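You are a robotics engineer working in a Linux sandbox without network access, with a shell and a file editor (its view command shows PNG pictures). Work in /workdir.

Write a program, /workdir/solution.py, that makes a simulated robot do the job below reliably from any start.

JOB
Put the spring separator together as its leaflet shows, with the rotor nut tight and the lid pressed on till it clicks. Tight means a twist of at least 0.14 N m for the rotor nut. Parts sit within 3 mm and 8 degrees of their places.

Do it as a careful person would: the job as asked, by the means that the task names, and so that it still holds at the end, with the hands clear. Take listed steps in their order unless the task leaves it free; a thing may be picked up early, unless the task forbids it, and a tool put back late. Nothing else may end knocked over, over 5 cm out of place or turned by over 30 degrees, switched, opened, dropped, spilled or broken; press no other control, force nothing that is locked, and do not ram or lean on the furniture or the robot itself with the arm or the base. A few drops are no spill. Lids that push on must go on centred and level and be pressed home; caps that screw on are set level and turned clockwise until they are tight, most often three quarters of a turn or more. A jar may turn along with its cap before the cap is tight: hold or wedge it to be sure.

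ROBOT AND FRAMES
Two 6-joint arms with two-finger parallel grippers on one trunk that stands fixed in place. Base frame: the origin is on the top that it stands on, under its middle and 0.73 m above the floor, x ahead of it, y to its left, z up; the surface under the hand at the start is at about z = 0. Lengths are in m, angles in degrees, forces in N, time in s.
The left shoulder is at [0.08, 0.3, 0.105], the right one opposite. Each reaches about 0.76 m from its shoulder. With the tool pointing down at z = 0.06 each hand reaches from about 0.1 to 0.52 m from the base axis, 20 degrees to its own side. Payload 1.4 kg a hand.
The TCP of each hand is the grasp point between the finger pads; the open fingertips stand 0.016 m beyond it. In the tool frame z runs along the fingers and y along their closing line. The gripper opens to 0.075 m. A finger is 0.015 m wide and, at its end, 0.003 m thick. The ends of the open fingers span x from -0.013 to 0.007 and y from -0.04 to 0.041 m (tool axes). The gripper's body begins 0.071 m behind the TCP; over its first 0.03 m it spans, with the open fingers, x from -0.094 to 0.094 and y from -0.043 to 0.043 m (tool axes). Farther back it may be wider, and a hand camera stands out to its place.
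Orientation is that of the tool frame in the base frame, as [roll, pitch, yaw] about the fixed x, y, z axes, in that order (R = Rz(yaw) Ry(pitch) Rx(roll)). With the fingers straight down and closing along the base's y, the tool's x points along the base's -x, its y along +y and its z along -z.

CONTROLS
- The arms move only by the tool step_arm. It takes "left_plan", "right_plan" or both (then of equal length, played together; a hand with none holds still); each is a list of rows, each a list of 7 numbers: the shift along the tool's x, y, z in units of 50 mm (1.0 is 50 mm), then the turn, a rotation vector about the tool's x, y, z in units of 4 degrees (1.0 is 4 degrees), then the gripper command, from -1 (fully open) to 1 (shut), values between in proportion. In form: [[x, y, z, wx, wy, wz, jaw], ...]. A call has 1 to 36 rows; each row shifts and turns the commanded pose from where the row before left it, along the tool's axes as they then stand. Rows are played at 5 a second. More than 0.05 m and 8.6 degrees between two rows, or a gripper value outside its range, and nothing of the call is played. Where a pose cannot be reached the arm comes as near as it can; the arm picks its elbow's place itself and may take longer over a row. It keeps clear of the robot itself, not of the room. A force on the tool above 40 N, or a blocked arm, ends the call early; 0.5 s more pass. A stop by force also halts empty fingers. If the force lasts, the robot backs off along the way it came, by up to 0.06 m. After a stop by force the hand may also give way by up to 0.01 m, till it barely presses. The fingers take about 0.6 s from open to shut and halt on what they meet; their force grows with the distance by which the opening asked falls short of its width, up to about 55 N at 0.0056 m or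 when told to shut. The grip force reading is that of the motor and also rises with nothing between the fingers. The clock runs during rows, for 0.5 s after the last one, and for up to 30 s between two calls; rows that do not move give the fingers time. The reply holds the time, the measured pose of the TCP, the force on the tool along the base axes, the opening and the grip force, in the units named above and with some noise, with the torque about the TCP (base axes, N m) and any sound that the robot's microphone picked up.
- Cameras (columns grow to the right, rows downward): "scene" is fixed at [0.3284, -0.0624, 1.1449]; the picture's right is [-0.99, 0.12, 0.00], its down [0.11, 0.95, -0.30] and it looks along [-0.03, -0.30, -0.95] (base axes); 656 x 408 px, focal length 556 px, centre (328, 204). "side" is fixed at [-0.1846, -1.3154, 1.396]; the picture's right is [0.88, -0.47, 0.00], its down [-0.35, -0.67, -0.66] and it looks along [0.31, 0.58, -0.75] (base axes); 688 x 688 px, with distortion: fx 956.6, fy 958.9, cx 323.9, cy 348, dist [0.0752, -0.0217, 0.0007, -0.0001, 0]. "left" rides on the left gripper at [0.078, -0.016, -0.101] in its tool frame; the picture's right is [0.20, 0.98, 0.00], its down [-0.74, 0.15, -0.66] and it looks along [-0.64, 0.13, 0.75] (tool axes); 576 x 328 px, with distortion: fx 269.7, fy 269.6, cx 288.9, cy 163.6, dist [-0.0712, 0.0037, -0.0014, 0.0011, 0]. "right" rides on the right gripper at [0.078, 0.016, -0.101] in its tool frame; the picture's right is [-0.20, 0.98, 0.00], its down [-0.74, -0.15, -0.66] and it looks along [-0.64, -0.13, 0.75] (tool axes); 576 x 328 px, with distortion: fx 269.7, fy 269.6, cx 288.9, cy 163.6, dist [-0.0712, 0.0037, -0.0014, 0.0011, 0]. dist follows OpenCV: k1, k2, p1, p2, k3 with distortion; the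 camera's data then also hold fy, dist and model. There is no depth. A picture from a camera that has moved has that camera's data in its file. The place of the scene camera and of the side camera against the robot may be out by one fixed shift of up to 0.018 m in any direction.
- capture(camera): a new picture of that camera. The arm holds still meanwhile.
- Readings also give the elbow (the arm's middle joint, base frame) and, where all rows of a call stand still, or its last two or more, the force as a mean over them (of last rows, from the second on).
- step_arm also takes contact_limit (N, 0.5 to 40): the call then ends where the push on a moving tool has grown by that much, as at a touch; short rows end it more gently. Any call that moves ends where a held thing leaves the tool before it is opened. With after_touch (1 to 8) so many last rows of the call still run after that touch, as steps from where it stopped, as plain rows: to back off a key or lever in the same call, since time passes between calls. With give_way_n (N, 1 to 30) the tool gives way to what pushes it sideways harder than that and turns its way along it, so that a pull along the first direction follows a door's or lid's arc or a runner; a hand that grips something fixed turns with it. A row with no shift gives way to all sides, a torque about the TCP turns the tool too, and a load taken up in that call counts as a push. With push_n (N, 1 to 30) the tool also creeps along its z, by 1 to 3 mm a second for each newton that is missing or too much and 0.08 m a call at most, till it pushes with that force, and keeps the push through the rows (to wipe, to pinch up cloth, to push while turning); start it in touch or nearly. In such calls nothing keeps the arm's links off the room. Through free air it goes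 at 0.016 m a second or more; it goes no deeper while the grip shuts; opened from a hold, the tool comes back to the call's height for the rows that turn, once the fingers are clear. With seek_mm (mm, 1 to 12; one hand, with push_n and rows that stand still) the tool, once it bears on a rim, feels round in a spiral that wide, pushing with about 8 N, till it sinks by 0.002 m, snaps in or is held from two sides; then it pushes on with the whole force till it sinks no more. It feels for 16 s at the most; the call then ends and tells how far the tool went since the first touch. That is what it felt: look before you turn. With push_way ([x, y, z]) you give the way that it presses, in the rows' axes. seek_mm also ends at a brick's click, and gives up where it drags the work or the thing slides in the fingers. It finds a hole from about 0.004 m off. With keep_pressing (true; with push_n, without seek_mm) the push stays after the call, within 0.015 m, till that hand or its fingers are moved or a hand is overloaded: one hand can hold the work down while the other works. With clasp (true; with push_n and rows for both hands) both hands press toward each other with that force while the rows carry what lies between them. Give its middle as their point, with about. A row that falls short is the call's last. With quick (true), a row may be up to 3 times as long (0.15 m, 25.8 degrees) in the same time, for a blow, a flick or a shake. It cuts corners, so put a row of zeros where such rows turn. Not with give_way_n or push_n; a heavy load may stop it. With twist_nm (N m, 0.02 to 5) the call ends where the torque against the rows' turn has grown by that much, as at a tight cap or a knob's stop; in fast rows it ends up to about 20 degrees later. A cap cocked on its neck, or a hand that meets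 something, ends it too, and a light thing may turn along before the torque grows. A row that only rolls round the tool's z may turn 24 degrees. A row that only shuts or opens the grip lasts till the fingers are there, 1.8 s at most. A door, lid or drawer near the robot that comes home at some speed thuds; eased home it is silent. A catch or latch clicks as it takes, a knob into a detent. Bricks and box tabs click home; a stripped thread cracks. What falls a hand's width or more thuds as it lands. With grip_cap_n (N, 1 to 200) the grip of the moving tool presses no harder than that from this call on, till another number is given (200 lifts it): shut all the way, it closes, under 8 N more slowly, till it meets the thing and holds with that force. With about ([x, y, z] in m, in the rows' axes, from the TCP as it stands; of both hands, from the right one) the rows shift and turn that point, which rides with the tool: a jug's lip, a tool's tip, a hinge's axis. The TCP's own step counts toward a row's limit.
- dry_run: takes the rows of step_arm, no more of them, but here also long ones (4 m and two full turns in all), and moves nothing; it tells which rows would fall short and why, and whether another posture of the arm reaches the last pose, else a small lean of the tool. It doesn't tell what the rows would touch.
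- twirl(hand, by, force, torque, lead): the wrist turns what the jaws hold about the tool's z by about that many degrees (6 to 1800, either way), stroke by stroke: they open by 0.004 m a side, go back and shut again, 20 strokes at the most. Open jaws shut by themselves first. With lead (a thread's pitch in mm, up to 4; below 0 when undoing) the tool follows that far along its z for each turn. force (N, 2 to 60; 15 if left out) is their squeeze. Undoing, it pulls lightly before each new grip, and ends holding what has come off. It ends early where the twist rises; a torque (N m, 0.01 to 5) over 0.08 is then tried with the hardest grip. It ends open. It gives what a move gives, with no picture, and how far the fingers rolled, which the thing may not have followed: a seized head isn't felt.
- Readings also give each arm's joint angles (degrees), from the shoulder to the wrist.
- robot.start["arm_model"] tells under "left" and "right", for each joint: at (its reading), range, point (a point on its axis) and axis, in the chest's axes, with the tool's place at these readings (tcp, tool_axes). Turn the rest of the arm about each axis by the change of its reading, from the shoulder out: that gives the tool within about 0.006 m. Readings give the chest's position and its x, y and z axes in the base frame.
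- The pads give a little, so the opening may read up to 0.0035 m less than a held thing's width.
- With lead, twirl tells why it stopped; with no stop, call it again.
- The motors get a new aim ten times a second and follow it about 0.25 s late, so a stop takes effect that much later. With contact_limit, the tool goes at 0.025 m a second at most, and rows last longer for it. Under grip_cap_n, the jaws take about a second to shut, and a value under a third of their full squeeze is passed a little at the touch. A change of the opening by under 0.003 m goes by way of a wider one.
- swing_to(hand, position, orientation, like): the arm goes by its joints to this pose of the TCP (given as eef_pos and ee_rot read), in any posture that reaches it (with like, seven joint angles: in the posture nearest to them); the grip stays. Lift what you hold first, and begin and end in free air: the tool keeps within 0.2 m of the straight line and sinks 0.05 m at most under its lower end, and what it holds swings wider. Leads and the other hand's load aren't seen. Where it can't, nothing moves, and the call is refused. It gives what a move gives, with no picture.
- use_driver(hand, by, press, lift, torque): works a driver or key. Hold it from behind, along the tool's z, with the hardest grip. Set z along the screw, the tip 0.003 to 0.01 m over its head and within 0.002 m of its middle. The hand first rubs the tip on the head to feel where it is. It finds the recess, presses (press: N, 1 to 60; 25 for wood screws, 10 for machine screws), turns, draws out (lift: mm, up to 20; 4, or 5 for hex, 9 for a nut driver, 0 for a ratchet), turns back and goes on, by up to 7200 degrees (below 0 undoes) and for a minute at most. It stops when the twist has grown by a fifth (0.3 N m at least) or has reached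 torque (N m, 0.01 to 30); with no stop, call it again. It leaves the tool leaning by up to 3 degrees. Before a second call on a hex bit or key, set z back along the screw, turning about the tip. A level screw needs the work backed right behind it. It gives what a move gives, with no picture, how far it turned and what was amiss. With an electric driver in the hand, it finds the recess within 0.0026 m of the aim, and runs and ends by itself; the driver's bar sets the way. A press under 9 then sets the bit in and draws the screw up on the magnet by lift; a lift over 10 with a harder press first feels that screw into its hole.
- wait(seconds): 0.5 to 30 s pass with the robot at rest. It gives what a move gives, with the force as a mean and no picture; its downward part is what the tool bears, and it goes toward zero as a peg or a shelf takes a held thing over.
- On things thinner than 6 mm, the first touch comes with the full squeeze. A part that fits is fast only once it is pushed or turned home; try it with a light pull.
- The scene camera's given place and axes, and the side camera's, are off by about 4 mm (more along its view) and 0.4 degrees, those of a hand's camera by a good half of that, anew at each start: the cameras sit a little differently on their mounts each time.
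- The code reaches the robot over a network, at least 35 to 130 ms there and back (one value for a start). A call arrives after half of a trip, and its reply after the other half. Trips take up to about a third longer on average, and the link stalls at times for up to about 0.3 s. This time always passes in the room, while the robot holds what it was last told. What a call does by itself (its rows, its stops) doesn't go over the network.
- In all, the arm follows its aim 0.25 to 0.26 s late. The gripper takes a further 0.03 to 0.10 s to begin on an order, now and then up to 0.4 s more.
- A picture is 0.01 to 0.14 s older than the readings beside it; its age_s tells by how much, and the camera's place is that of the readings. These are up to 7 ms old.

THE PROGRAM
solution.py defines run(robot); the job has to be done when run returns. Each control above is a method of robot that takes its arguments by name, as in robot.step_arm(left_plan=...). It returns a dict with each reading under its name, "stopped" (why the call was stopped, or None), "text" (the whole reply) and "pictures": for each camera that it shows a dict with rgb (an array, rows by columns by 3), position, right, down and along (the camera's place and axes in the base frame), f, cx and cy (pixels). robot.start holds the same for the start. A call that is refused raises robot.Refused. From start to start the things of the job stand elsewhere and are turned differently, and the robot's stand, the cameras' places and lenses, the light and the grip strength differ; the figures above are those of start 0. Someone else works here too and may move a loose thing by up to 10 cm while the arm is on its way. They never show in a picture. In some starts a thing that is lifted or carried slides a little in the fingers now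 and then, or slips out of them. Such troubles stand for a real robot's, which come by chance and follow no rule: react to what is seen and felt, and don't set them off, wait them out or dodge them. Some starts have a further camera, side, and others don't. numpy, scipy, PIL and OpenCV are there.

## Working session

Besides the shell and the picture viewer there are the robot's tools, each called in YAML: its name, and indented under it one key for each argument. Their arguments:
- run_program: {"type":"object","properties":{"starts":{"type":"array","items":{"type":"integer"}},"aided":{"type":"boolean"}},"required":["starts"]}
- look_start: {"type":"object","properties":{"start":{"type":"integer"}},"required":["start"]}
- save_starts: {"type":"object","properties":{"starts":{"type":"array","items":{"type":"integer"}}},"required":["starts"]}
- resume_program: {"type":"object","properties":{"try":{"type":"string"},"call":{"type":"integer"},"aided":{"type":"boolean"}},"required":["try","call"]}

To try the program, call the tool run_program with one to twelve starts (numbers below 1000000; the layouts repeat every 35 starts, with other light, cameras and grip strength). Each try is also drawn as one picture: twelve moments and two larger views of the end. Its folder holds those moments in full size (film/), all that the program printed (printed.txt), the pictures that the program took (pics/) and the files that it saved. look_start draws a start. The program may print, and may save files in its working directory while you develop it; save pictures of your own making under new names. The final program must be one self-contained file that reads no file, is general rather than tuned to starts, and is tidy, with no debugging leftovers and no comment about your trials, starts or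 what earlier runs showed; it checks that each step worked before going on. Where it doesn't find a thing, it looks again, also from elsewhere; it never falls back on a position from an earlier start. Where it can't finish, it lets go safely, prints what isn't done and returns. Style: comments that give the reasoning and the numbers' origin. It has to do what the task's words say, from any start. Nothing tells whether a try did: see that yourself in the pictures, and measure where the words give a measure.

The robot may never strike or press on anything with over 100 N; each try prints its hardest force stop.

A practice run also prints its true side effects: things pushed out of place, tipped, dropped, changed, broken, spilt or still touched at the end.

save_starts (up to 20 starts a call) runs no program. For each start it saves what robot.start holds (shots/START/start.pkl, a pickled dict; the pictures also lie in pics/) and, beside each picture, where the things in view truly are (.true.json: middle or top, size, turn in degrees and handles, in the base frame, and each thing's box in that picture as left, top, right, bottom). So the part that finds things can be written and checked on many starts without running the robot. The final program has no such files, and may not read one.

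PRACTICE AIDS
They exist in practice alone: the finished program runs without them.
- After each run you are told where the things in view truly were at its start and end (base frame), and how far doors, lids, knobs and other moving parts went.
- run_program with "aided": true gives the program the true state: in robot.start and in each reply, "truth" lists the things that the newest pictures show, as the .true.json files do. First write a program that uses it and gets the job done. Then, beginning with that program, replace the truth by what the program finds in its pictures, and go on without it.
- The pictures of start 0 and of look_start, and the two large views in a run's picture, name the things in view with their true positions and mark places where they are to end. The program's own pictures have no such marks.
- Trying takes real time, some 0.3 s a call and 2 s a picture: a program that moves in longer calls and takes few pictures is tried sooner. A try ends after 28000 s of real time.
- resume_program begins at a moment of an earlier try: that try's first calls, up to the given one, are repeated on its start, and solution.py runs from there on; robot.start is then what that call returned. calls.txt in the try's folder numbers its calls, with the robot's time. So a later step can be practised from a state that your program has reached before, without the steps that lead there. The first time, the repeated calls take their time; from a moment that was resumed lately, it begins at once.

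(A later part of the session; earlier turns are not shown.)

```bash
cd /workdir; cat src/p8_work.py
```

```text
# ---------------------------------------------------------------- the work

# After a miss, the aim moves by these mm along the tool's x and y; x first, which the camera judges worse.
RETRIES = np.array([(0, 0, 0), (1.2, 0, 0), (-1.2, 0, 0), (0, 1.2, 0), (0, -1.2, 0), (2.6, 0, 0), (-2.6, 0, 0)])
TIGHT = 0.32  # N m as read: the job's 0.14, the wrist's own friction (up to 0.12), and some to spare
# The job takes about 20 steps. It is given up after so many steps, or setbacks, or a third as many alike.
STEPS, PATIENCE = 100, 21


class Insertion:
    """Small moves of a held part at its seat. Heights are those of its foot over the seat."""

    def __init__(self, world, arm, turned):
        self.world, self.arm, self.part, self.turned = world, arm, arm.load, turned
        self.aside = np.zeros(3)

    @property
    def seat(self):
        return shift(self.aside) @ self.part.place @ self.turned

    @property
    def offset(self):
        """How the part lies to its seat: x, y, its height, and its turns."""
        return twist_of(inverse(self.seat) @ self.arm.pose @ self.arm.grip)

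    @property
    def height(self):
        return self.offset[2]

    def joints(self, height, offsets=np.zeros(6)):
        arm = self.arm
        return arm.joints_for(arm.eased(self.seat @ shift(height * Z) @ motion(offsets) @ inverse(arm.grip)))

    def note(self, what):
        arm = self.arm
        log('   ' + what, self.offset, 'F', arm.force, 'M', arm.torque, 'lag', arm.joints - arm.aim, 'open %.1f' % arm.opening)

    def look(self):
        view = self.world.look(self.arm)
        self.world.follow_load(view)
        return view

    def hover(self, height):
        """Go to this height; gives how far to the side the part then is."""
        self.arm.play(self.arm.joint_line(self.arm.aim, self.joints(height), 6))
        self.note('hover %.1f' % height)
        return length(self.offset[:2])

    def centre(self, entry, retry):
        """Bring the part onto its mark, just over an entry. The joints stick and slip, so it takes a few goes."""
        self.aside = length(retry) * unit(self.arm.pose[:3, :3] @ retry * [1, 1, 0])
        self.hover(entry + 7)
        self.look()
        for height in (3.5, 2, 1.5, 1.5, 1.5, 1.5):
            if self.hover(entry + height) < 0.5 and height < 3:
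                return

    def rub(self, height, radius, rows=36):
        """Readings that spiral out to this radius and back. A rim that is twisted meanwhile slips more easily."""
        t = np.linspace(0, 1, rows + 1)[1:]
        swell, phase = radius * np.minimum(1.2 * t, 6 - 6 * t), 2 * np.pi * rows / 9 * t
        path = self.joints(height, np.c_[swell * np.cos(phase), swell * np.sin(phase), np.zeros((rows, 3)),
                                         self.part.twist * np.sin(phase / 2)])
        return path[(self.arm.chain.margin(path) > 0) | (t == 1)]

    def press(self, force):
        """Push straight down with about this force."""
        self.arm.play([self.joints(self.height) + self.arm.springs(-force * Z)] * 2, free=False)
        self.note('press %.1f' % force)

    def enter(self, entry):
        """Get the part past an entry. A command 4 mm too deep presses with 2.5 N."""
        for retry in RETRIES:
            self.centre(entry, retry)
            for rubbing in (False, True):
                if rubbing:
                    self.arm.play(self.rub(self.height - 2, 2), free=False)
                self.arm.play([self.joints(entry - 4.5)] * 2, free=False)
                self.note('rubbed' if rubbing else 'down')
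                if self.height < entry - 2.5:
                    return
        raise Setback('the %s does not go in' % self.part.name)

    def bed(self):
        """Take the part down to its seat, and rub it where it sticks."""
        self.arm.play(self.arm.joint_line(self.arm.aim, self.joints(-1.5), 3), free=False)
        for force in (2.5, 4, 7):
            self.press(force)
            if self.height < 2:
                return
            self.arm.play(self.rub(self.height - force, force / 2, 18), free=False)
        if self.height > 4:  # any less may be the part's droop in the fingers: the camera will tell
            raise Setback('the %s sticks on its way in' % self.part.name)

    def slot(self, entry):
        """Lower the gate into the chute.

        Under 1 N on the overhanging chute tips the loose drum, and the arm can't feel that little. So
        the blade goes down by short steps, and the camera tells whether the chute went down with it.
        """
        drum = self.part.carrier
        for retry in RETRIES:
            self.centre(entry, retry)
            level, seat = drum.pose, self.seat
            for depth in (1, 2.5, 4, 5.5):
                self.arm.play(self.rub(entry - depth, 1.5, 18) if depth < 2 else self.joints(entry - depth))
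                seen = self.look().fits[drum]
                self.note('slot %.1f' % depth); log('   drum', twist_of(inverse(level) @ drum.pose))
                if not seen or angle_between(level[:3, 2], drum.pose[:3, 2]) > 2.5:
                    break
                if self.height < entry - 3.5:
                    for height in (entry - 8, 5, 1.5):  # let go any higher, it may tip out
                        self.hover(height)
                    return
            self.arm.line(self.arm.eased(seat @ shift((entry + 7) * Z) @ inverse(self.arm.grip)))
            self.world.search_seat(self.world.view(self.arm), drum)
            if not drum.in_place:
                break
        raise Setback('the gate does not go in')

    def stroke(self, first, last):
        """Turn the nut clockwise between these angles, under a light push; tells whether it came tight.

        On a tight nut the pads slip at about 0.5 N m, and soon roll off it. The robot's own stop on twist
        can't tell that from the joints' friction, so the twist is read after every short turn.
        """
        arm, yaw, step = self.arm, first, 24
        while yaw - step >= last:
            yaw -= step
            self.turned = turn(Z, yaw)
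            path = self.joints(self.height, np.outer([2, 1, 0], np.eye(6)[5] * step / 3))
            arm.play(path + arm.springs(-2.5 * Z), free=False)
            self.note('twist %.0f' % yaw)
            if arm.torque[2] > TIGHT and step < 24:
                return True
            step = 3 if arm.torque[2] > 0.19 else 24  # a rise is tested by slow turns
        return False

    def click(self):
        """Press the lid ever harder until it clicks, at 11 to 14 N; tells whether it did."""
        for force in (5, 9, 12, 15, 18, 22, 27):
            self.press(force)
            if 'snap' in self.arm.heard or 'click' in self.arm.heard:
                return True
        return False


class Fitter:
    def __init__(self, robot):
        self.world = World(robot)
        self.planner = Planner(self.world)
        self.calibrated = set()

    # ------------------------------------------------------------ looking

    def travel(self, arm, joints):
        """Go to a posture. After a brisk stop the links swing for a second, which the readings don't show."""
        for _ in range(2):  # a row that starts at a joint's end may fall a little short
            way = np.vstack([arm.aim, self.planner.way(arm, joints)])
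            if arm.play(np.vstack([way[1:-1], joints + np.outer([0.5, 0.2, 0.05, 0, 0, 0, 0], way[-2] - joints)])):
                return
            if arm.reply['stopped']:
                break
        arm.barred.append(joints)
        raise Setback('the %s arm was stopped on its way' % arm.name)

    def park(self, arm):
        if np.abs(arm.joints - arm.home).max() > 5:
            self.travel(arm, arm.home)

    def choose_homes(self):
        """Each arm waits swung outward, as far as the wall lets it."""
        for arm in self.world.arms:
            outward = np.sign(arm.foot[1]) * arm.chain.signs[0]
            homes = np.array([[70 * outward, *UPRIGHT, 0], [35 * outward, *UPRIGHT, 0], [0, *DRAWN_IN, 0]])
            arm.home = homes[self.planner.clearance(arm, homes).argmax()]

    def take_stock(self):
        world = self.world
        for camera in world.cameras:
            world.look(camera, world.robot.start['pictures'][camera.name], search=True)
        for arm in world.arms:
            arm.play(arm.joint_line(arm.aim, arm.aim - [0, 20, 0, 0, 0, 0]))  # up, from whatever it starts beside

    def inspect(self, arm, point, distances=(220, 260), apart=0, along=0 * Z):
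        """Look at a point from a near posture with a free view; if it can be,
        `apart` degrees from the present one and `along` a line."""
        self.park(self.world.other(arm))
        postures = self.planner.vantages(arm, point, distances)
        if not len(postures):
            postures = self.planner.vantages(arm, point, (190, 240, 320), 12, 40)
        if not len(postures):
            raise Setback('the %s hand gets no view of %s' % (arm.name, point.round()))
        far = np.abs(postures - arm.joints).max(1)
        costs = far + 500 * (far < apart) + 8 * np.maximum(12 - self.planner.sight(arm, postures, point), 0)
        costs -= 400 * np.abs(unit(arm.camera(postures, arm.errors)[:, :3, 3] - point) @ along)
        self.travel(arm, postures[costs.argmin()])
        return self.world.look(arm, search=True)

    def examine(self, arm, part):
        """Get the arm's own camera to see a part, from up to three sides; else it isn't where it was thought to be."""
        try:
            for apart in (0, 40, 60):
                if part.spot and arm not in part.spot.seen_by:
                    self.inspect(arm, part.middle, apart=apart)
        finally:
            if part.spot and arm not in part.spot.seen_by:
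                part.lost(part.pose)

    def overlook(self, swing=None):
        """Look from above, with the arms at home or the main one drawn in and swung elsewhere."""
        world = self.world
        self.park(world.other(world.main))
        self.park(world.main) if swing is None else self.travel(world.main, np.r_[swing, DRAWN_IN, 0])
        for camera in world.cameras:
            world.look(camera, search=True)

    def find(self, thing):
        """Look for a thing from above, with the arm aside one way and another; then at its seat; then all over."""
        world, thing.sought = self.world, True
        for swing in (None, 0, 50):
            self.overlook(swing)
            if not thing.spot and not swing and thing in world.parts and thing.carrier.seated and thing.let_downs:
                if world.search_seat(self.inspect(world.main, apply(thing.place, thing.shape.middle[None])[0]), thing):
                    thing.seated = thing is world.nut or thing.in_place and thing is not world.lid
            if thing.spot:
                return
        points = [np.array([x, y, 20.0]) for x in (200, 380) for y in range(-550, 200, 150)]
        for point in thing.let_downs[-1:] + points:
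            arm = min(world.arms, key=lambda arm: length(arm.foot - point))
            self.park(world.other(arm))
            if len(self.planner.vantages(arm, point * [1, 1, 0], (280, 340))):
                self.inspect(arm, point * [1, 1, 0], (280, 340))
            if thing.spot:
                return
        del thing.let_downs[:-1]  # it may be at one of those places after all
        raise Setback('the %s is nowhere to be seen' % thing.name)

    def calibrate(self, arm, thing):
        """Look at a thing from postures that differ as much as they can: this shows the arm's errors."""
        self.park(self.world.other(arm))
        postures = self.planner.vantages(arm, thing.middle, (210, 250), 35)
        if len(postures):
            chosen = [np.abs(postures - arm.joints).max(1).argmin()]
            for _ in range(6):
                chosen.append(length((postures[:, None] - postures[chosen]) * [1, 1, 1, 1, 1, 0.5]).min(1).argmax())
            for joints in sorted(postures[chosen], key=lambda joints: joints[5]):
                self.travel(arm, joints)
                self.world.look(arm, mark=thing)
        self.calibrated.add(arm)

    def verify(self, part, view=None):
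        """Make sure that a part lies in its seat; where it doesn't, it has to be fitted again."""
        world = self.world
        if view and view.fits.get(part) and part.in_place and part is not world.gate:
            return
        # One view says little about depth, so a doubt is settled by more. The gate's lean shows only edge on.
        middle = apply(part.place, part.shape.middle[None])[0]
        distances, along = ((180, 220), part.place[:3, 1]) if part is world.gate else ((220, 260), 0 * Z)
        for apart in (15, 30, 50):
            view = self.inspect(world.main, middle, distances, apart, along)
            seen = view.fits.get(part) or world.search_seat(view, part)
            log('verify', part.name, bool(seen), part.offset)
            if seen and part.in_place:
                return
        # A nut that is still on its stud is never pulled at, only screwed on further; a leaning gate is squared.
        part.slack = part.loose
        part.seated = part is world.nut or part is world.gate and part.in_place
        if not seen:
            part.lost(part.place)
        raise Setback('the %s is not in its seat' % part.name)

    # ------------------------------------------------------------ handling

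    def grasp(self, arm, part, hold):
        def tool():
            return part.pose @ hold.turned @ hold.grasp.pose

        self.park(self.world.other(arm))
        planned, arm.gap = tool(), hold.gap
        self.travel(arm, arm.joints_for(arm.drawn_back(planned)))
        # A last look: the part or a neighbour may have been moved meanwhile.
        seen = self.world.look(arm, search=True).fits.get(part)
        if not part.spot or length((tool() - planned)[:3, 3]) > 6:
            raise Setback('the %s is not where it was' % part.name)
        if not seen and not part.spot.doubted:
            part.spot.doubted = True
            part.spot.seen_by.discard(arm)
            raise Setback('the %s wants a second look' % part.name)
        if self.planner.clearance(arm, arm.joints_for(tool())[None], self.planner.scene(gone=[part]), hold.gap)[0] < 1:
            raise Setback('something is in the way of the hand')
        arm.close_in(tool())
        off = twist_of(inverse(arm.pose) @ tool())
        if length(off[:3]) > 3.5:
            arm.barred.append(arm.joints_for(tool()))
            arm.draw_back()
            raise Setback('the hand does not get to the ' + part.name)
        arm.shut()
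        log('shut', off, arm.opening, twist_of(inverse(arm.pose) @ tool()))
        if abs(arm.opening - hold.grasp.width + 1.5) > 4:  # the pads give by up to 3.5 mm
            arm.open()
            arm.draw_back()
            part.spot.seen_by.discard(arm)
            raise Setback('the fingers missed the ' + part.name)
        # The pads centre the part and square it up; along them it stays where it was.
        arm.take(part, motion(off * [1, 0, 1, 0, 1, 0]) @ inverse(hold.grasp.pose))
        part.spot = None

    def lift(self, arm):
        for rider in self.world.parts:
            if rider.carrier is arm.load and rider.seated:
                rider.lost(rider.pose)
        arm.line(arm.eased(shift(RISE * Z) @ arm.told))
        self.world.follow_load(self.world.look(arm))

    def shove(self, arm, part, tool, by):
        """Push a part along the table; it has to be found anew."""
        self.park(self.world.other(arm))
        arm.gap, before = 0, part.middle
        self.travel(arm, arm.joints_for(arm.drawn_back(tool)))
        self.world.look(arm, search=True)
        if part.spot and length(part.middle - before) < 6:
            tool = shift((part.middle - before) * [1, 1, 0]) @ tool
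            arm.close_in(tool)
            if length((tool - arm.pose)[:3, 3]) < 3.5:
                arm.line(shift(by) @ arm.told)
                part.lost(shift(0.8 * by) @ part.pose)
            else:
                arm.barred.append(arm.joints_for(tool))
            arm.draw_back()

    def holding(self, arm, stop=None):
        """The cost of bringing the load, as it is held, to a stop or its seat; and the hold for that."""
        grasp = Grasp(inverse(arm.grip), arm.opening, 0)
        return Station(self.planner, arm, arm.load, self.planner.scene(), stop, [grasp]).carry()

    def bring(self, arm, stop=None):
        """Carry the load to just over a stop or its seat; gives the turn of it that suits the arm best there."""
        for _ in range(3):
            hold = self.holding(arm, stop)[1]
            if not hold:
                break
            arm.gap = hold.gap
            over = shift(arm.load.over * Z) @ arm.load.place if stop is None else shift(RISE * Z) @ stop
            self.travel(arm, arm.joints_for(arm.eased(over @ hold.turned @ hold.grasp.pose)))
            self.world.follow_load(self.world.look(arm))
            slid = twist_of(arm.grip @ hold.grasp.pose)
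            if length(slid[:3]) < 3 and length(slid[3:]) < 4:
                return hold.turned
        raise Setback('the %s cannot be put there as it is held' % arm.load.name)

    def release(self, arm, spot):
        part = arm.load
        arm.open()
        part.spot = spot
        arm.draw_back()
        return self.world.look(arm)

    def put_down(self, arm, place):
        place = place @ self.bring(arm, place)
        arm.settle(shift(5 * Z) @ place @ inverse(arm.grip), 2)
        arm.line(shift(-7 * Z) @ arm.told, free=False)
        self.release(arm, Spot(place, STANDING * [0.07, 0.07, 1, 1, 1, 0.05]))

    def set_aside(self, arm):
        """Put the load down wherever it can be as it is held; if need be tilted, or from a little way up."""
        part = arm.load
        tilted = part.shape.resting(arm.pose @ arm.grip)
        for lies, drop in [*product(part.rests[:1], (0, 4, 8)), *product([tilted], (0, 10, 25))]:
            places = self.planner.free_places(part, [shift(drop * Z) @ lies])
            cost, place = min(((self.holding(arm, place)[0], place) for place in places),
                              key=lambda pair: pair[0], default=(np.inf, None))
            if cost < np.inf:
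                self.put_down(arm, place)
                if drop or lies is tilted:
                    part.lost(place)
                return
        raise Setback('there is no place to put the %s down' % part.name)

    # ------------------------------------------------------------ fitting

    def insert(self, arm):
        part, world = arm.load, self.world
        job = Insertion(world, arm, self.bring(arm))
        # The nut goes on near the start of a stroke, leaving room for its twist.
        yaws = self.planner.strokes(arm, part, 6, inverse(arm.grip))[3:] if part is world.nut else ()
        if len(yaws):
            job.turned = turn(Z, yaws[0])
        try:
            job.hover(part.over)
            for entry in part.entries:
                (job.slot if part is world.gate else job.enter)(entry)
            if not part.slack:
                job.bed()
        except Setback:
            if arm.load:
                job.hover(part.over)
            raise
        if len(yaws):  # the first stroke starts the thread while the nut is still held level
            job.stroke(yaws[0], yaws[-1])
        if part is world.lid:
            if not job.click():
                job.hover(part.over)
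                raise Setback('the lid does not click')
            part.slack = None
        log('seated', part.name, job.offset)
        part.seated = True
        place = part.place @ shift(np.clip(job.height, 0, 7) * (part is world.nut) * Z)
        view = self.release(arm, Spot(place, SLOTTED if part is world.gate else SEATED, part.pivot))
        log('released', part.name, part.offset)
        self.verify(part, view)

    def tighten(self, arm, nut):
        """Screw the nut down, stroke by stroke. The thread takes about five turns."""
        # One height serves all strokes, as the pads are longer than the nut's travel.
        grasps = [grasp for grasp in nut.grasps if grasp.cost == 0 and grasp.pose[2, 2] < -0.85]
        runs = [self.planner.strokes(arm, nut, 2, grasp.pose) for grasp in grasps]
        grasp, yaws = max(zip(grasps, runs), key=lambda pair: len(pair[1]) + 50 * -pair[0].pose[2, 2])
        if len(yaws) < 5:
            raise Setback('the arm cannot turn the nut')
        log('tighten', yaws[0], yaws[-1], grasp.pose[2, 2])
        tools = nut.place @ shift(2 * Z) @ turn(Z, yaws) @ grasp.pose
        self.park(self.world.other(arm))
        arm.gap = NUT_GAP
        self.travel(arm, arm.joints_for(arm.drawn_back(tools[0])))
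        for _ in range(3600 // (yaws[0] - yaws[-1])):
            arm.settle(tools[0], 1.5)
            arm.shut()
            if abs(arm.opening - grasp.width + 1.5) > 4:
                arm.open()
                break
            arm.take(nut, inverse(grasp.pose))
            if Insertion(self.world, arm, turn(Z, yaws[0])).stroke(yaws[0], yaws[-1]):
                nut.slack = None
            arm.open()
            if not nut.slack:
                break
            arm.play(arm.joints_for(tools[length((tools - arm.pose)[:, :3, 0]).argmin()::-1]))
        arm.draw_back()
        nut.spot = Spot(nut.place, SEATED * [1, 1, 3, 1, 1, 1])
        view = self.world.look(arm)
        log('tightened', twist_of(inverse(nut.place) @ nut.pose))
        self.verify(nut, view)
        if nut.slack:
            raise Setback('the nut does not come tight')

    def square(self, arm, gate):
        """Stand the gate upright in its slot, by a pinch of its broad faces."""
        pinches = [grasp for grasp in gate.grasps if grasp.width < 12]
        for limit in (3.5, 5, 6):  # a lean is measured to a degree or two; each pinch risks a little
            if length(gate.offset[3:]) < limit:
                gate.slack = None
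                return
            hold = limit < 6 and Station(self.planner, arm, gate, self.planner.scene(), gate.place, pinches).carry()[1]
            log('square', gate.offset, hold and (hold.gap, hold.grasp.pose[2, 2]))
            if hold:
                arm.gap, tool = hold.gap, hold.turned @ hold.grasp.pose
                self.travel(arm, arm.joints_for(arm.drawn_back(gate.place @ tool)))
                self.world.look(arm)
                arm.close_in(gate.place @ tool)
                arm.shut()
                log('pinched', arm.opening, twist_of(inverse(arm.pose) @ gate.place @ tool))
                arm.open()
                arm.draw_back()
                gate.spot = Spot(gate.place, SLOTTED, gate.pivot)
                self.verify(gate)
        gate.seated = False
        raise Setback('the gate leans in its slot')

    def carry_out(self, move):
        """Do a planned move, once the arm has seen the part with its own camera."""
        arm, part = move[:2]
        log('ERRAND', arm.name, part.name, *(['shove>'] if isinstance(move, Shove) else ['seat' if move.stop is None else (move.stop[:3, 3].round(), round(move.stop[2, 1], 1)), 'w', move.hold.grasp.width, 'gap', move.hold.gap, 'down %.2f' % -(part.pose @ move.hold.turned @ move.hold.grasp.pose)[2, 2]]), 't', arm.reply['t'])
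        if arm not in self.calibrated:
            self.calibrate(arm, part)
        elif arm not in part.spot.seen_by:
            self.examine(arm, part)
        elif isinstance(move, Shove):
            self.shove(*move)
        else:
            self.grasp(arm, part, move.hold)
            self.lift(arm)
            self.insert(arm) if move.stop is None else self.put_down(arm, move.stop)
            arm.barred.clear()

    def advance(self):
        """Take the next step that is wanting; tells whether there was one."""
        world = self.world
        for arm in world.arms:
            if arm.load:
                self.set_aside(arm)
        if not world.base.spot:
            self.find(world.base)
        if world.main not in self.calibrated:
            self.choose_homes()
            if len(world.things) < 11:
                self.overlook()
            self.calibrate(world.main, world.base)
        for part in world.parts:
            if part.seated and not part.in_place and part not in (world.rotor, world.nut):
                self.verify(part)
        part = next((part for part in world.parts if part.slack or not part.seated), None)
        if not part:
            view = self.inspect(world.main, world.drum.middle)  # a last look at all that shows from outside
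            for part in (world.cup, world.drum, world.gate, world.lid, world.hopper):
                self.verify(part, view)
            return False
        # Whatever has gone astray is looked for first, lest something be put down on it.
        missing = [thing for thing in [world.rest] + world.parts if not thing.spot and (thing is part or not thing.sought)]
        if missing:
            self.find(missing[-1])
        elif part.seated:
            (self.tighten if part is world.nut else self.square)(world.main, part)
        else:
            self.carry_out(self.planner.next_move(part))
        return True

    def leave(self):
        """Put down what is still held, take the hands away, and tell what isn't done."""
        world = self.world
        for arm in 2 * sorted(world.arms, key=lambda arm: not arm.load):  # one may be in the other's way at first
            arm.barred.clear()
            try:
                if arm.load:
                    self.set_aside(arm)
                self.park(arm)
            except (Setback, world.robot.Refused) as setback:
                print('Setback:', setback)
        wanting = [part.name for part in world.parts if part.slack or not part.seated]
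        print('Not fitted: ' + ', '.join(wanting) if wanting else 'The separator is put together.')


def main(robot, fitter=None):
    if not fitter:
        fitter = Fitter(robot)
        fitter.take_stock()
    setbacks = []
    for _ in range(STEPS):
        checkpoint(fitter)
        try:
            if not fitter.advance():
                break
        except (Setback, robot.Refused) as setback:
            log('SETBACK', setback)
            print('Setback:', setback)
            setbacks.append(str(setback))
            if len(setbacks) == PATIENCE or setbacks.count(str(setback)) == PATIENCE // 3:
                break
    fitter.leave()
```

```bash
cd /workdir; cat src/p5_world.py src/p6_look.py
```

```text
# ---------------------------------------------------------------- what is where

# How sure a place is, as a shift and a turn about the base axes.
STANDING = np.array([30, 30, 0.2, 0.2, 0.2, 30])   # flat on the table, anywhere
PROPPED = np.array([30, 30, 4, 8, 8, 30])          # perhaps on the edge of something
SEATED = np.array([1.5, 1.5, 1, 1.5, 1.5, 3])       # in its seat, with the play that it has there
SLOTTED = np.array([0.8, 0.8, 1.2, 6, 6, 3])       # the gate, which can lean about its slot
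ASKEW = np.array([3, 3, 4, 4, 4, 4])               # at its seat, but perhaps not in it
HELD = np.array([0.5, 0.6, 0.5, 1, 1.5, 1.5])      # just grasped, along and about the tool's axes
SLIDE = np.array([2, 0.7, 3, 2, 5, 3])             # after sliding in the fingers
LEEWAY = np.array([1, 1, 1, 1.5, 1.5, 1.5])        # added when searching, in case of a nudge
SQUARE = np.eye(4)[None]
WOBBLE = np.array([0.2, 0.2, 0.2, 0.06, 0.06, 0.06])  # what the arm's error model leaves unexplained


class Spot:
    """One place of a thing, from being put there until being moved. Its pictures stay true for the arms' errors."""

    def __init__(self, pose, spread, pivot=0):
        """The `spread` holds for the point `pivot` mm up the thing's axis."""
        self.pose, self.first, self.spread, self.pivot = pose, pose, spread, pivot
        self.seen_by, self.doubted, self.propped = set(), False, spread is PROPPED
        self.plainness = 0.8 if self.propped else 1  # edges are fainter in the shade of a prop
        own = np.kron(np.eye(2), pose[:3, :3]) @ adjoint(shift(-pivot * Z))
        self.firmness = own.T @ np.diag(1 / spread ** 2.0) @ own


class Thing:
    pivot = 0  # the height about which it leans, if it does

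    def __init__(self, name, shape, colour, period, rests=((0, 0, 0),)):
        """It looks the same after a turn by `period` (0 if round). `rests` are the turns
        with which it can lie on the table: the usual one, then those after a fall."""
        self.name, self.shape, self.colour, self.period = name, shape, colour, period
        self.rests = [shape.resting(motion([0, 0, 0, *rest])) if any(rest) else np.eye(4) for rest in rests]
        self.spot = None
        self.seated = self.sought = False
        self.let_downs = []  # places where it was expected and wasn't

    def lost(self, place):
        self.let_downs.append(apply(place, self.shape.middle[None])[0])
        self.spot, self.seated, self.sought = None, False, False

    @property
    def pose(self):
        return self.spot.pose

    @property
    def middle(self):
        return apply(self.pose, self.shape.middle[None])[0]

    def distance(self, points):
        return self.shape.distance(apply(inverse(self.pose), points))


class Grasp(NamedTuple):
    pose: np.ndarray  # of the tool, in the part's frame
    width: float
    cost: float


class Part(Thing):
    """A thing to be fitted: how it is held, and where it goes."""
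    grasps = ()
    slants = SQUARE  # how it may stand to its seat as it goes in
    loose = slack = None  # the mm and degrees that it may be off until it is tightened, squared or pressed home

    def held(self, width, faces, depths, asides=(0,), cost=0, leans=np.arange(0, 136, 7.5)):
        """Add grasps, leaning every way. The pads close across `width` along the y of the frames `faces`,
        with the fingertips `depths` beyond their origins; the deeper the better."""
        choices = product(range(len(faces)), np.union1d(leans, np.negative(leans)), depths, asides)
        face, lean, deep, aside = np.transpose(list(choices))
        poses = faces[face.astype(int)] @ turn(Y, lean) @ DOWN @ shift(np.c_[aside - TIP_MIDDLE, 0 * deep, deep - TIP])
        # The fingers have to miss the rest of the part, open or shut, even when 1.5 mm too deep.
        fingers = np.vstack(Arm.fingers(width + 2) + Arm.fingers(width + 16)) + 1.5 * Z
        points = apply(poses, fingers[fingers[:, 2] > -45]).astype(np.float32)
        free = self.shape.distance(points.reshape(-1, 3)).reshape(len(poses), -1).min(1) > 0.3
        costs = cost + 2 * (max(depths) - deep) + np.abs(aside - np.median(asides))
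        self.grasps += tuple(Grasp(pose, width, cost) for pose, cost in zip(poses[free], costs[free]))

    def fitted(self, carrier, at, entries, over, twist):
        """Its foot comes to lie `at` in the carrier's frame. It comes straight down from `over` mm higher,
        and has to be on its mark at each of the heights `entries`, where it may be twisted to and fro."""
        self.carrier, self.seat, self.entries, self.over, self.twist = carrier, shift(at), entries, over, twist

    @property
    def place(self):
        return (self.carrier.pose if self.carrier.seated else self.carrier.place) @ self.seat

    @property
    def offset(self):
        """How far its middle is from where it belongs, and how it is turned."""
        middle = shift(self.shape.middle)
        offs = twist_of(inverse(self.place @ self.turns @ middle) @ self.pose @ middle)
        return offs[np.abs(offs[:, 5]).argmin()] * [1, 1, 1, 1, 1, bool(self.period)]

    @property
    def in_place(self):
        """Within 2.5 mm and 6 degrees of its seat, inside the job's 3 and 8."""
        off, (proud, lean) = self.offset, self.slack or (0, 0)
        return max(length(off[:2]), off[2] - proud) < 2.5 and length(off[3:]) < 6 + lean

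    @property
    def turns(self):
        """The turns about its axis that make no difference."""
        return turn(Z, np.arange(0, 360, self.period or 15))


class Survey:
    """All fits so far, solved together for the places of the things and the errors of the cameras and arms."""

    def __init__(self, rigs):
        self.rigs, self.spots, self.sightings = rigs, [], []
        self.solve()

    @staticmethod
    def whitened(fit):
        """The fit as six equations of unit noise, root @ twist = target, allowing for the camera's wobble."""
        A = adjoint(inverse(fit.pose))
        keep = inverse(np.eye(6) + fit.H @ (A @ np.diag(WOBBLE ** 2) @ A.T + fit.slop))
        values, vectors = np.linalg.eigh(keep @ fit.H)
        roots = np.sqrt(np.maximum(values, 1e-4))
        return roots[:, None] * vectors.T, vectors.T @ keep @ fit.b / roots

    def surprise(self, fit, spot):
        """Chi squared of the fit against what was known; about 6 if the thing is still at this spot."""
        root, target = self.whitened(fit)
        miss = target - root @ twist_of(inverse(fit.view.pose @ fit.pose) @ spot.pose)
        return miss @ np.linalg.solve(np.eye(6) + root @ self.doubt(fit.view, spot) @ root.T, miss)

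    def add(self, fit, spot):
        if spot not in self.spots:
            self.spots.append(spot)
        self.sightings.append((fit.view.rig, fit.view.joints, spot, fit.pose, *self.whitened(fit)))
        self.solve()
        fit.view.refresh()

    def _columns(self, owner):
        first = 0
        for other in self.rigs + self.spots:
            size = 6 if isinstance(other, Spot) else len(other.errors)
            if other is owner:
                return np.arange(first, first + size)
            first += size

    @staticmethod
    def _offsets(rig, joints, places, seen):
        """The twist from each fit to where the survey has the thing, and its change with the rig's errors."""
        errors = rig.errors + 1e-3 * np.eye(len(rig.errors) + 1)[:, None, 1:]
        twists = twist_of(inverse(rig.camera(joints, errors) @ seen) @ places)
        return twists[0], np.moveaxis(twists[1:] - twists[0], 0, -1) / 1e-3

    def solve(self, rounds=2):
        size = sum(len(rig.errors) for rig in self.rigs) + 6 * len(self.spots)
        columns = {owner: self._columns(owner) for owner in self.rigs + self.spots}
        for lap in range(rounds):
            H, b = np.zeros((size, size)), np.zeros(size)
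            for spot in self.spots:
                H[np.ix_(columns[spot], columns[spot])] = spot.firmness
                b[columns[spot]] = spot.firmness @ twist_of(inverse(spot.pose) @ spot.first)
            for rig in self.rigs:
                H[columns[rig], columns[rig]] = 1 / rig.spread ** 2
                b[columns[rig]] = -rig.errors / rig.spread ** 2
                own = [sighting for sighting in self.sightings if sighting[0] is rig]
                if not own:
                    continue
                _, joints, spots, seen, roots, wanted = zip(*own)
                offsets, slopes = self._offsets(rig, np.array(joints), np.array([s.pose for s in spots]), np.array(seen))
                for i, (spot, root, target) in enumerate(zip(spots, roots, wanted)):
                    miss = target - root @ offsets[i]
                    J = np.hstack([root @ slopes[i], root])
                    # A fit that disagrees with all the rest is a wrong one; a new one gets its say first.
                    fresh = lap == 0 and own[i] is self.sightings[-1]
                    weight = 1 if fresh else 1 / (1 + miss @ miss / 30)
                    both = np.r_[columns[rig], columns[spot]]
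                    H[np.ix_(both, both)] += weight * J.T @ J
                    b[both] += weight * J.T @ miss
            self.covariance = inverse(H)
            step = self.covariance @ b
            for rig in self.rigs:
                rig.errors = rig.errors + step[columns[rig]]
            for spot in self.spots:
                spot.pose = spot.pose @ motion(step[columns[spot]])

    def doubt(self, view, spot):
        """The covariance of a spot's pose as this view should see it, in the thing's frame."""
        seen = view.from_base @ spot.pose
        slopes = self._offsets(view.rig, view.joints[None], spot.pose, seen)[1][0]
        A, rig = adjoint(inverse(seen)), self._columns(view.rig)
        doubt = A @ np.diag(WOBBLE ** 2) @ A.T
        if spot not in self.spots:
            return doubt + slopes @ self.covariance[np.ix_(rig, rig)] @ slopes.T + inverse(spot.firmness)
        J, both = np.hstack([slopes, np.eye(6)]), np.r_[rig, self._columns(spot)]
        return doubt + J @ self.covariance[np.ix_(both, both)] @ J.T


class World:
    """The things on the table and the robot's ways of looking at them."""

    def __init__(self, robot):
        self.robot = robot
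        self.arms = [Arm(robot, 'right'), Arm(robot, 'left')]
        pictures = robot.start['pictures']
        self.cameras = [FixedCamera(name, pictures[name]) for name in ('scene', 'side') if name in pictures]
        self.survey = Survey(self.arms + self.cameras)
        self.base = Thing('base', base_shape(), 'grey', 360)
        self.base.seated = True
        upright, over = (0, 0, 0), (0, 180, 0)
        self.cup = Part('catch cup', cup_shape(), 'blue', 0, [upright, (0, 87, 0), over])
        self.rotor = Part('rotor', rotor_shape(), 'orange', 90)
        self.nut = Part('rotor nut', nut_shape(), 'steel', 0, [upright, (0, 90, 0), over])
        self.drum = Part('drum', drum_shape(), 'cream', 360, [upright, (89.4, 12.5, -12.5), (-89.4, 12.5, 12.5)])
        self.gate = Part('chute gate', gate_shape(), 'black', 180, [(0, 90, 0), (90, 0, 0), over])
        self.lid = Part('lid', lid_shape(), 'blue', 0)
        self.hopper = Part('hopper', hopper_shape(), 'orange', 0, [upright, (0, 63.7, 0), over])
        self.cup.held(55, shift([50 * Z]), (10, 6))
        self.rotor.held(20, shift(19.5 * Z) @ turn(Z, np.arange(0, 90, 15)), (7, 5, 3, 1))
        self.nut.held(24.2, shift([8 * Z]), (5, 3.5, 2, 0.5))
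        for x in (62, 72, 88):
            self.drum.held(24, shift([x, 0, 37]) @ turn(Z, [0, 180]), (7,), cost=(x - 62) / 5)
        wall = turn(Z, np.arange(0, 360, 30))[:, None] @ shift([0, 38.75, 58]) @ turn(Z, [0, 180])
        self.drum.held(5, wall.reshape(-1, 4, 4), (5,), asides=(1, 4.5, 8), cost=30)
        self.gate.held(21.6, shift([29.3 * Z]), (3.5, 2, 0.5, -1), asides=(-1, 0, 1), leans=range(33, 62, 4))
        self.gate.held(21.6, shift([29.3 * Z]), (3.5, 1.5, -0.5, -2.5), asides=(-6, -3, 0, 3, 6), leans=range(60, 151, 10))
        self.gate.held(37, motion([[0, 0, 18.5, 90, 0, 0]]) @ turn(Y, 90) @ turn(Z, [0, 180]), (3.5, 2, 0.5), cost=8)
        self.gate.held(11.2, shift(29.3 * Z) @ turn(Z, [90]), (4, 2), cost=4, leans=range(0, 92, 7))
        self.lid.held(32, shift([20 * Z]), (6, 4, 2, 0))
        self.hopper.held(56, shift([41 * Z]), (8, 5))
        self.cup.fitted(self.base, (98, 0, 5.5), (6.5,), over=25, twist=5)
        self.rotor.fitted(self.base, (0, 0, 73), (36, 22), over=48, twist=22)
        self.nut.fitted(self.base, (0, 0, 99), (10,), over=28, twist=22)
        self.drum.fitted(self.base, (0, 0, 70), (8,), over=54, twist=3)
        self.gate.fitted(self.drum, (68, 0, 29), (18.5,), over=30, twist=2)
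        self.lid.fitted(self.drum, (0, 0, 54.8), (7.2,), over=22, twist=3.5)
        self.hopper.fitted(self.lid, (0, 0, 12.5), (14.5,), over=27, twist=12)
        # The slot is cut in a thin plate and is 1.4 mm wider than the blade, so the gate can lean by 20 degrees.
        self.gate.pivot = 17.5
        self.gate.slants = shift(17.5 * Z) @ turn(Y, [0, -4, 4, -8, 8, -12, 12]) @ shift(-17.5 * Z)
        for part, loose in ((self.nut, (5.5, 0)), (self.lid, (5.5, 0)), (self.gate, (0, 20))):
            part.loose = part.slack = loose
        self.rest = Thing('gate rest', rest_shape(), 'wood', 180)
        self.leaflets = [Thing('leaflet', leaflet_shape(), 'paper', 360) for _ in range(2)]
        self.parts = [self.cup, self.rotor, self.nut, self.drum, self.gate, self.lid, self.hopper]

    @property
    def things(self):
        return [thing for thing in [self.base, self.rest] + self.leaflets + self.parts if thing.spot]

    @property
    def main(self):
        """The arm that does the fitting; the other only fetches what that one can't reach."""
        return min(self.arms, key=lambda arm: length(arm.foot - self.base.middle) if self.base.spot else 0)

    def other(self, arm):
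        return self.arms[arm is self.arms[0]]

    def view(self, rig, picture=None):
        """A picture, with the robot's own parts marked in it."""
        picture = picture or self.robot.capture(camera=rig.name)['pictures'][rig.name]
        joints = np.zeros(6)
        if rig in self.arms:
            # The picture's own pose is given ten times as finely as the tool's.
            taken = frame([picture['right'], picture['down'], picture['along']], picture['position'])
            joints = rig.joints = rig.chain.joints_for(taken @ inverse(rig.seat))
        view = View(picture, rig, joints)
        balls = np.vstack([POLE] + [arm.balls(arm.joints) for arm in self.arms if arm is not rig])
        if rig in self.arms:  # a hand's camera sees its own arm up to the wrist
            balls = np.vstack([balls, np.c_[rig.link_balls(joints), rig.chain.radii][rig.chain.carriers < 3]])
        view.cover_balls(apply(view.from_base, balls[:, :3]), balls[:, 3] + 6)
        if rig in self.arms:
            for finger in rig.fingers(rig.opening):
                view.cover_block(apply(inverse(rig.eye), finger), 5)
            view.cover_block(apply(inverse(rig.eye), PALM_FACE), 5)
        return view

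    def others(self, view, thing):
        """What may hide the thing in this view."""
        placed = [(other, other.pose) for other in self.things]
        placed += [(arm.load, arm.pose @ arm.grip) for arm in self.arms if arm.load]
        return [(other.shape, view.from_base @ place) for other, place in placed if other is not thing]

    def note(self, thing, fit, spot):
        thing.spot = spot
        spot.seen_by.add(fit.view.rig)
        self.survey.add(fit, spot)

    def track(self, view, thing):
        """Fit a thing where it should be. If it is plainly not there, forget its place."""
        spot = thing.spot
        pose, others = view.from_base @ spot.pose, self.others(view, thing)
        share = view.outline(thing.shape, pose, others)[3]
        if share < 0.15 or (view.rig in self.arms and length(pose[:3, 3]) > 450):
            return None
        fit = view.find_near(thing, pose, others, self.survey.doubt(view, spot) + np.diag(LEEWAY ** 2))
        if not fit or fit.merit < 0.36 or self.survey.surprise(fit, spot) > 40: log('    track', thing.name, 'share %.2f' % share, fit and 'merit %.2f chi %.1f' % (fit.merit, self.survey.surprise(fit, spot)))
        if fit and fit.merit > 0.36 * spot.plainness:
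            if self.survey.surprise(fit, spot) < 40 or thing is self.base and fit.merit > 0.5:  # the base can't move
                self.note(thing, fit, spot)
                return fit
            if thing in self.parts and share > (0.25 if thing.seated else 0.4):  # it has been nudged, along the table or in its seat's play
                place = view.pose @ fit.pose
                slid = shift((place - spot.pose)[:3, 3] * [1, 1, 0]) @ spot.pose
                self.note(thing, fit, Spot(place if thing.seated else slid, spot.spread, spot.pivot))
                return fit
        elif share > 0.7 and thing in self.parts and not thing.seated:
            thing.lost(spot.pose)
        return None

    def search_seat(self, view, part):
        """Look for a part at its seat, however it lies there; tells whether it was seen."""
        spot = Spot(part.place @ shift(2 * Z), np.maximum(ASKEW, SLOTTED * (part is self.gate)), part.pivot)
        fit = view.find_near(part, view.from_base @ spot.pose, self.others(view, part), self.survey.doubt(view, spot))
        log('search seat', part.name, fit and 'merit %.2f share %.2f' % (fit.merit, fit.share))
        if fit and fit.merit > 0.38 and fit.share > 0.3:
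            self.note(part, fit, spot)
            return True
        return False

    def search(self, view, thing):
        """Look all over the picture for a thing whose place isn't known."""
        others = self.others(view, thing)
        if thing in self.leaflets:  # they stand in a row at the back, facing the robot
            seeds, reach, swing = [(500, y, 0) for y in range(-500, 601, 100)], 70, 6
        else:
            seeds, reach, swing = list(view.blobs(thing, others)[:6]), max(20, 0.7 * thing.shape.radius), 180
        if self.base.spot and (thing is self.gate or thing.let_downs):  # these may lie on the base's plate
            seeds += [seed + 6.5 * Z for seed in seeds if self.base.distance(seed[None] + 3 * Z) < 10]
        found = [(0, None)]
        for rank, lies in enumerate(thing.rests):
            # Only what has gone astray may have toppled, and that has to fit plainly better.
            if rank and (not thing.let_downs or best_of(found)[0] > 0.55):
                break
            for seed in seeds:
                score, place = view.find_on_table(thing, seed, lies, others, reach, swing)
                if score < 0.4 or self.overlaps(thing, place):
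                    continue
                spot = Spot(place, PROPPED if self.propped(thing, place) else STANDING, thing.pivot)
                fit = view.align(thing, view.from_base @ place, others, self.survey.doubt(view, spot), score)
                if fit and fit.sure:
                    middle = apply(place, thing.shape.middle[None])
                    doubts = sum(length(middle - old)[0] < 15 for old in thing.let_downs) + 0.6 * bool(rank)
                    if thing in self.parts and self.base.spot and middle[0, 1] > self.base.pose[1, 3] + 340:
                        doubts += 2  # the other kit's parts lie there, and some look alike from afar
                    found.append((fit.merit * min(1, 0.4 + 0.7 * fit.share) * 0.85 ** doubts, (fit, spot)))
        merit, best = best_of(found)
        log('search', view.rig.name, thing.name, np.sort([f[0] for f in found])[:0:-1].round(2)[:4], best and (apply(best[1].pose, thing.shape.middle[None])[0].round(), round(best[1].pose[2, 2], 2), best[1].spread is PROPPED))
        if best and merit > 0.4 * best[1].plainness:
            self.note(thing, *best)

    def propped(self, thing, place):
        """Whether the thing may not lie flat there: a leaflet, or a lying part that all but touches something."""
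        points = apply(place, thing.shape.points[::4])
        return thing in self.leaflets or place[2, 2] < 0.99 and any(
            other.distance(points).min() < 4 for other in self.things if other is not thing)

    def overlaps(self, thing, place):
        """Whether the thing would stand in another there, or on an arm's mounting plate."""
        middle = apply(place, thing.shape.middle[None])[0]
        if any((np.abs(middle - arm.foot) < PLATE)[:2].all() for arm in self.arms):
            return True
        if thing in self.leaflets:
            return any(other.spot and length(other.middle - middle) < 400 for other in self.leaflets)
        if thing is not self.base and self.base.spot and self.base.distance(middle[None]) < 1:
            return True
        return any(other not in (thing, self.base) and length((other.middle - middle)[:2]) < 25 for other in self.things)

    def follow_load(self, view):
        """Bring the held part's place in the fingers up to date.

        The camera sees it from the same side every time, so a second picture adds nothing, and one
        says little about its distance. The grasp told that better, unless the part has slid since.
        """
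        arm = view.rig
        part, A = arm.load, adjoint(inverse(arm.anchor) @ shift(10 * Z))
        held, slid = (A @ np.diag(spread ** 2) @ A.T for spread in (HELD, SLIDE))
        pose, others = inverse(arm.eye) @ arm.grip, self.others(view, part)
        fits = [view.find_near(part, pose, others, wider * slid) for wider in (0.25, 1, 4)]
        merit, fit = best_of([(fit.merit, fit) for fit in fits if fit] + [(0.36, None)])
        if not fit:
            log('  load', part.name, 'NOT SEEN', [f and round(f.merit, 2) for f in fits])
            return
        root, target = Survey.whitened(fit)
        miss = target - root @ twist_of(inverse(arm.eye @ fit.pose) @ arm.anchor)
        for doubt in (held, slid):
            pull = np.linalg.solve(np.eye(6) + root @ doubt @ root.T, miss)
            arm.grip = arm.anchor @ motion(doubt @ root.T @ pull)
            log('  load', part.name, 'merit %.2f share %.2f chi %.1f' % (fit.merit, fit.share, miss @ pull), 'off anchor', twist_of(shift(-10 * Z) @ arm.grip @ inverse(arm.anchor) @ shift(10 * Z)), 'open %.1f' % arm.opening)
            if miss @ pull < 25:
                break
        if doubt is slid:
            arm.anchor = arm.grip

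    def look(self, rig, picture=None, search=False, mark=None):
        """Take a picture and bring all places up to date by it; but not if it fails to show the `mark`."""
        view = self.view(rig, picture)
        view.fits = {}
        for thing in sorted(self.things, key=lambda thing: thing is not mark):
            if thing not in self.leaflets and (mark in (None, thing) or view.fits.get(mark)):
                view.fits[thing] = self.track(view, thing)
        log('look', rig.name, ' '.join('%s %.2f' % (t.name[-5:], f.merit) for t, f in view.fits.items() if f))
        if search:
            # Of two things of one colour, the one whose model doesn't fit the other comes first.
            for thing in (*self.leaflets, self.base, self.drum, self.lid, self.cup, self.rotor, self.hopper,
                          self.rest, self.gate, self.nut):
                if not thing.spot and not any(arm.load is thing for arm in self.arms):
                    self.search(view, thing)
        return view
```

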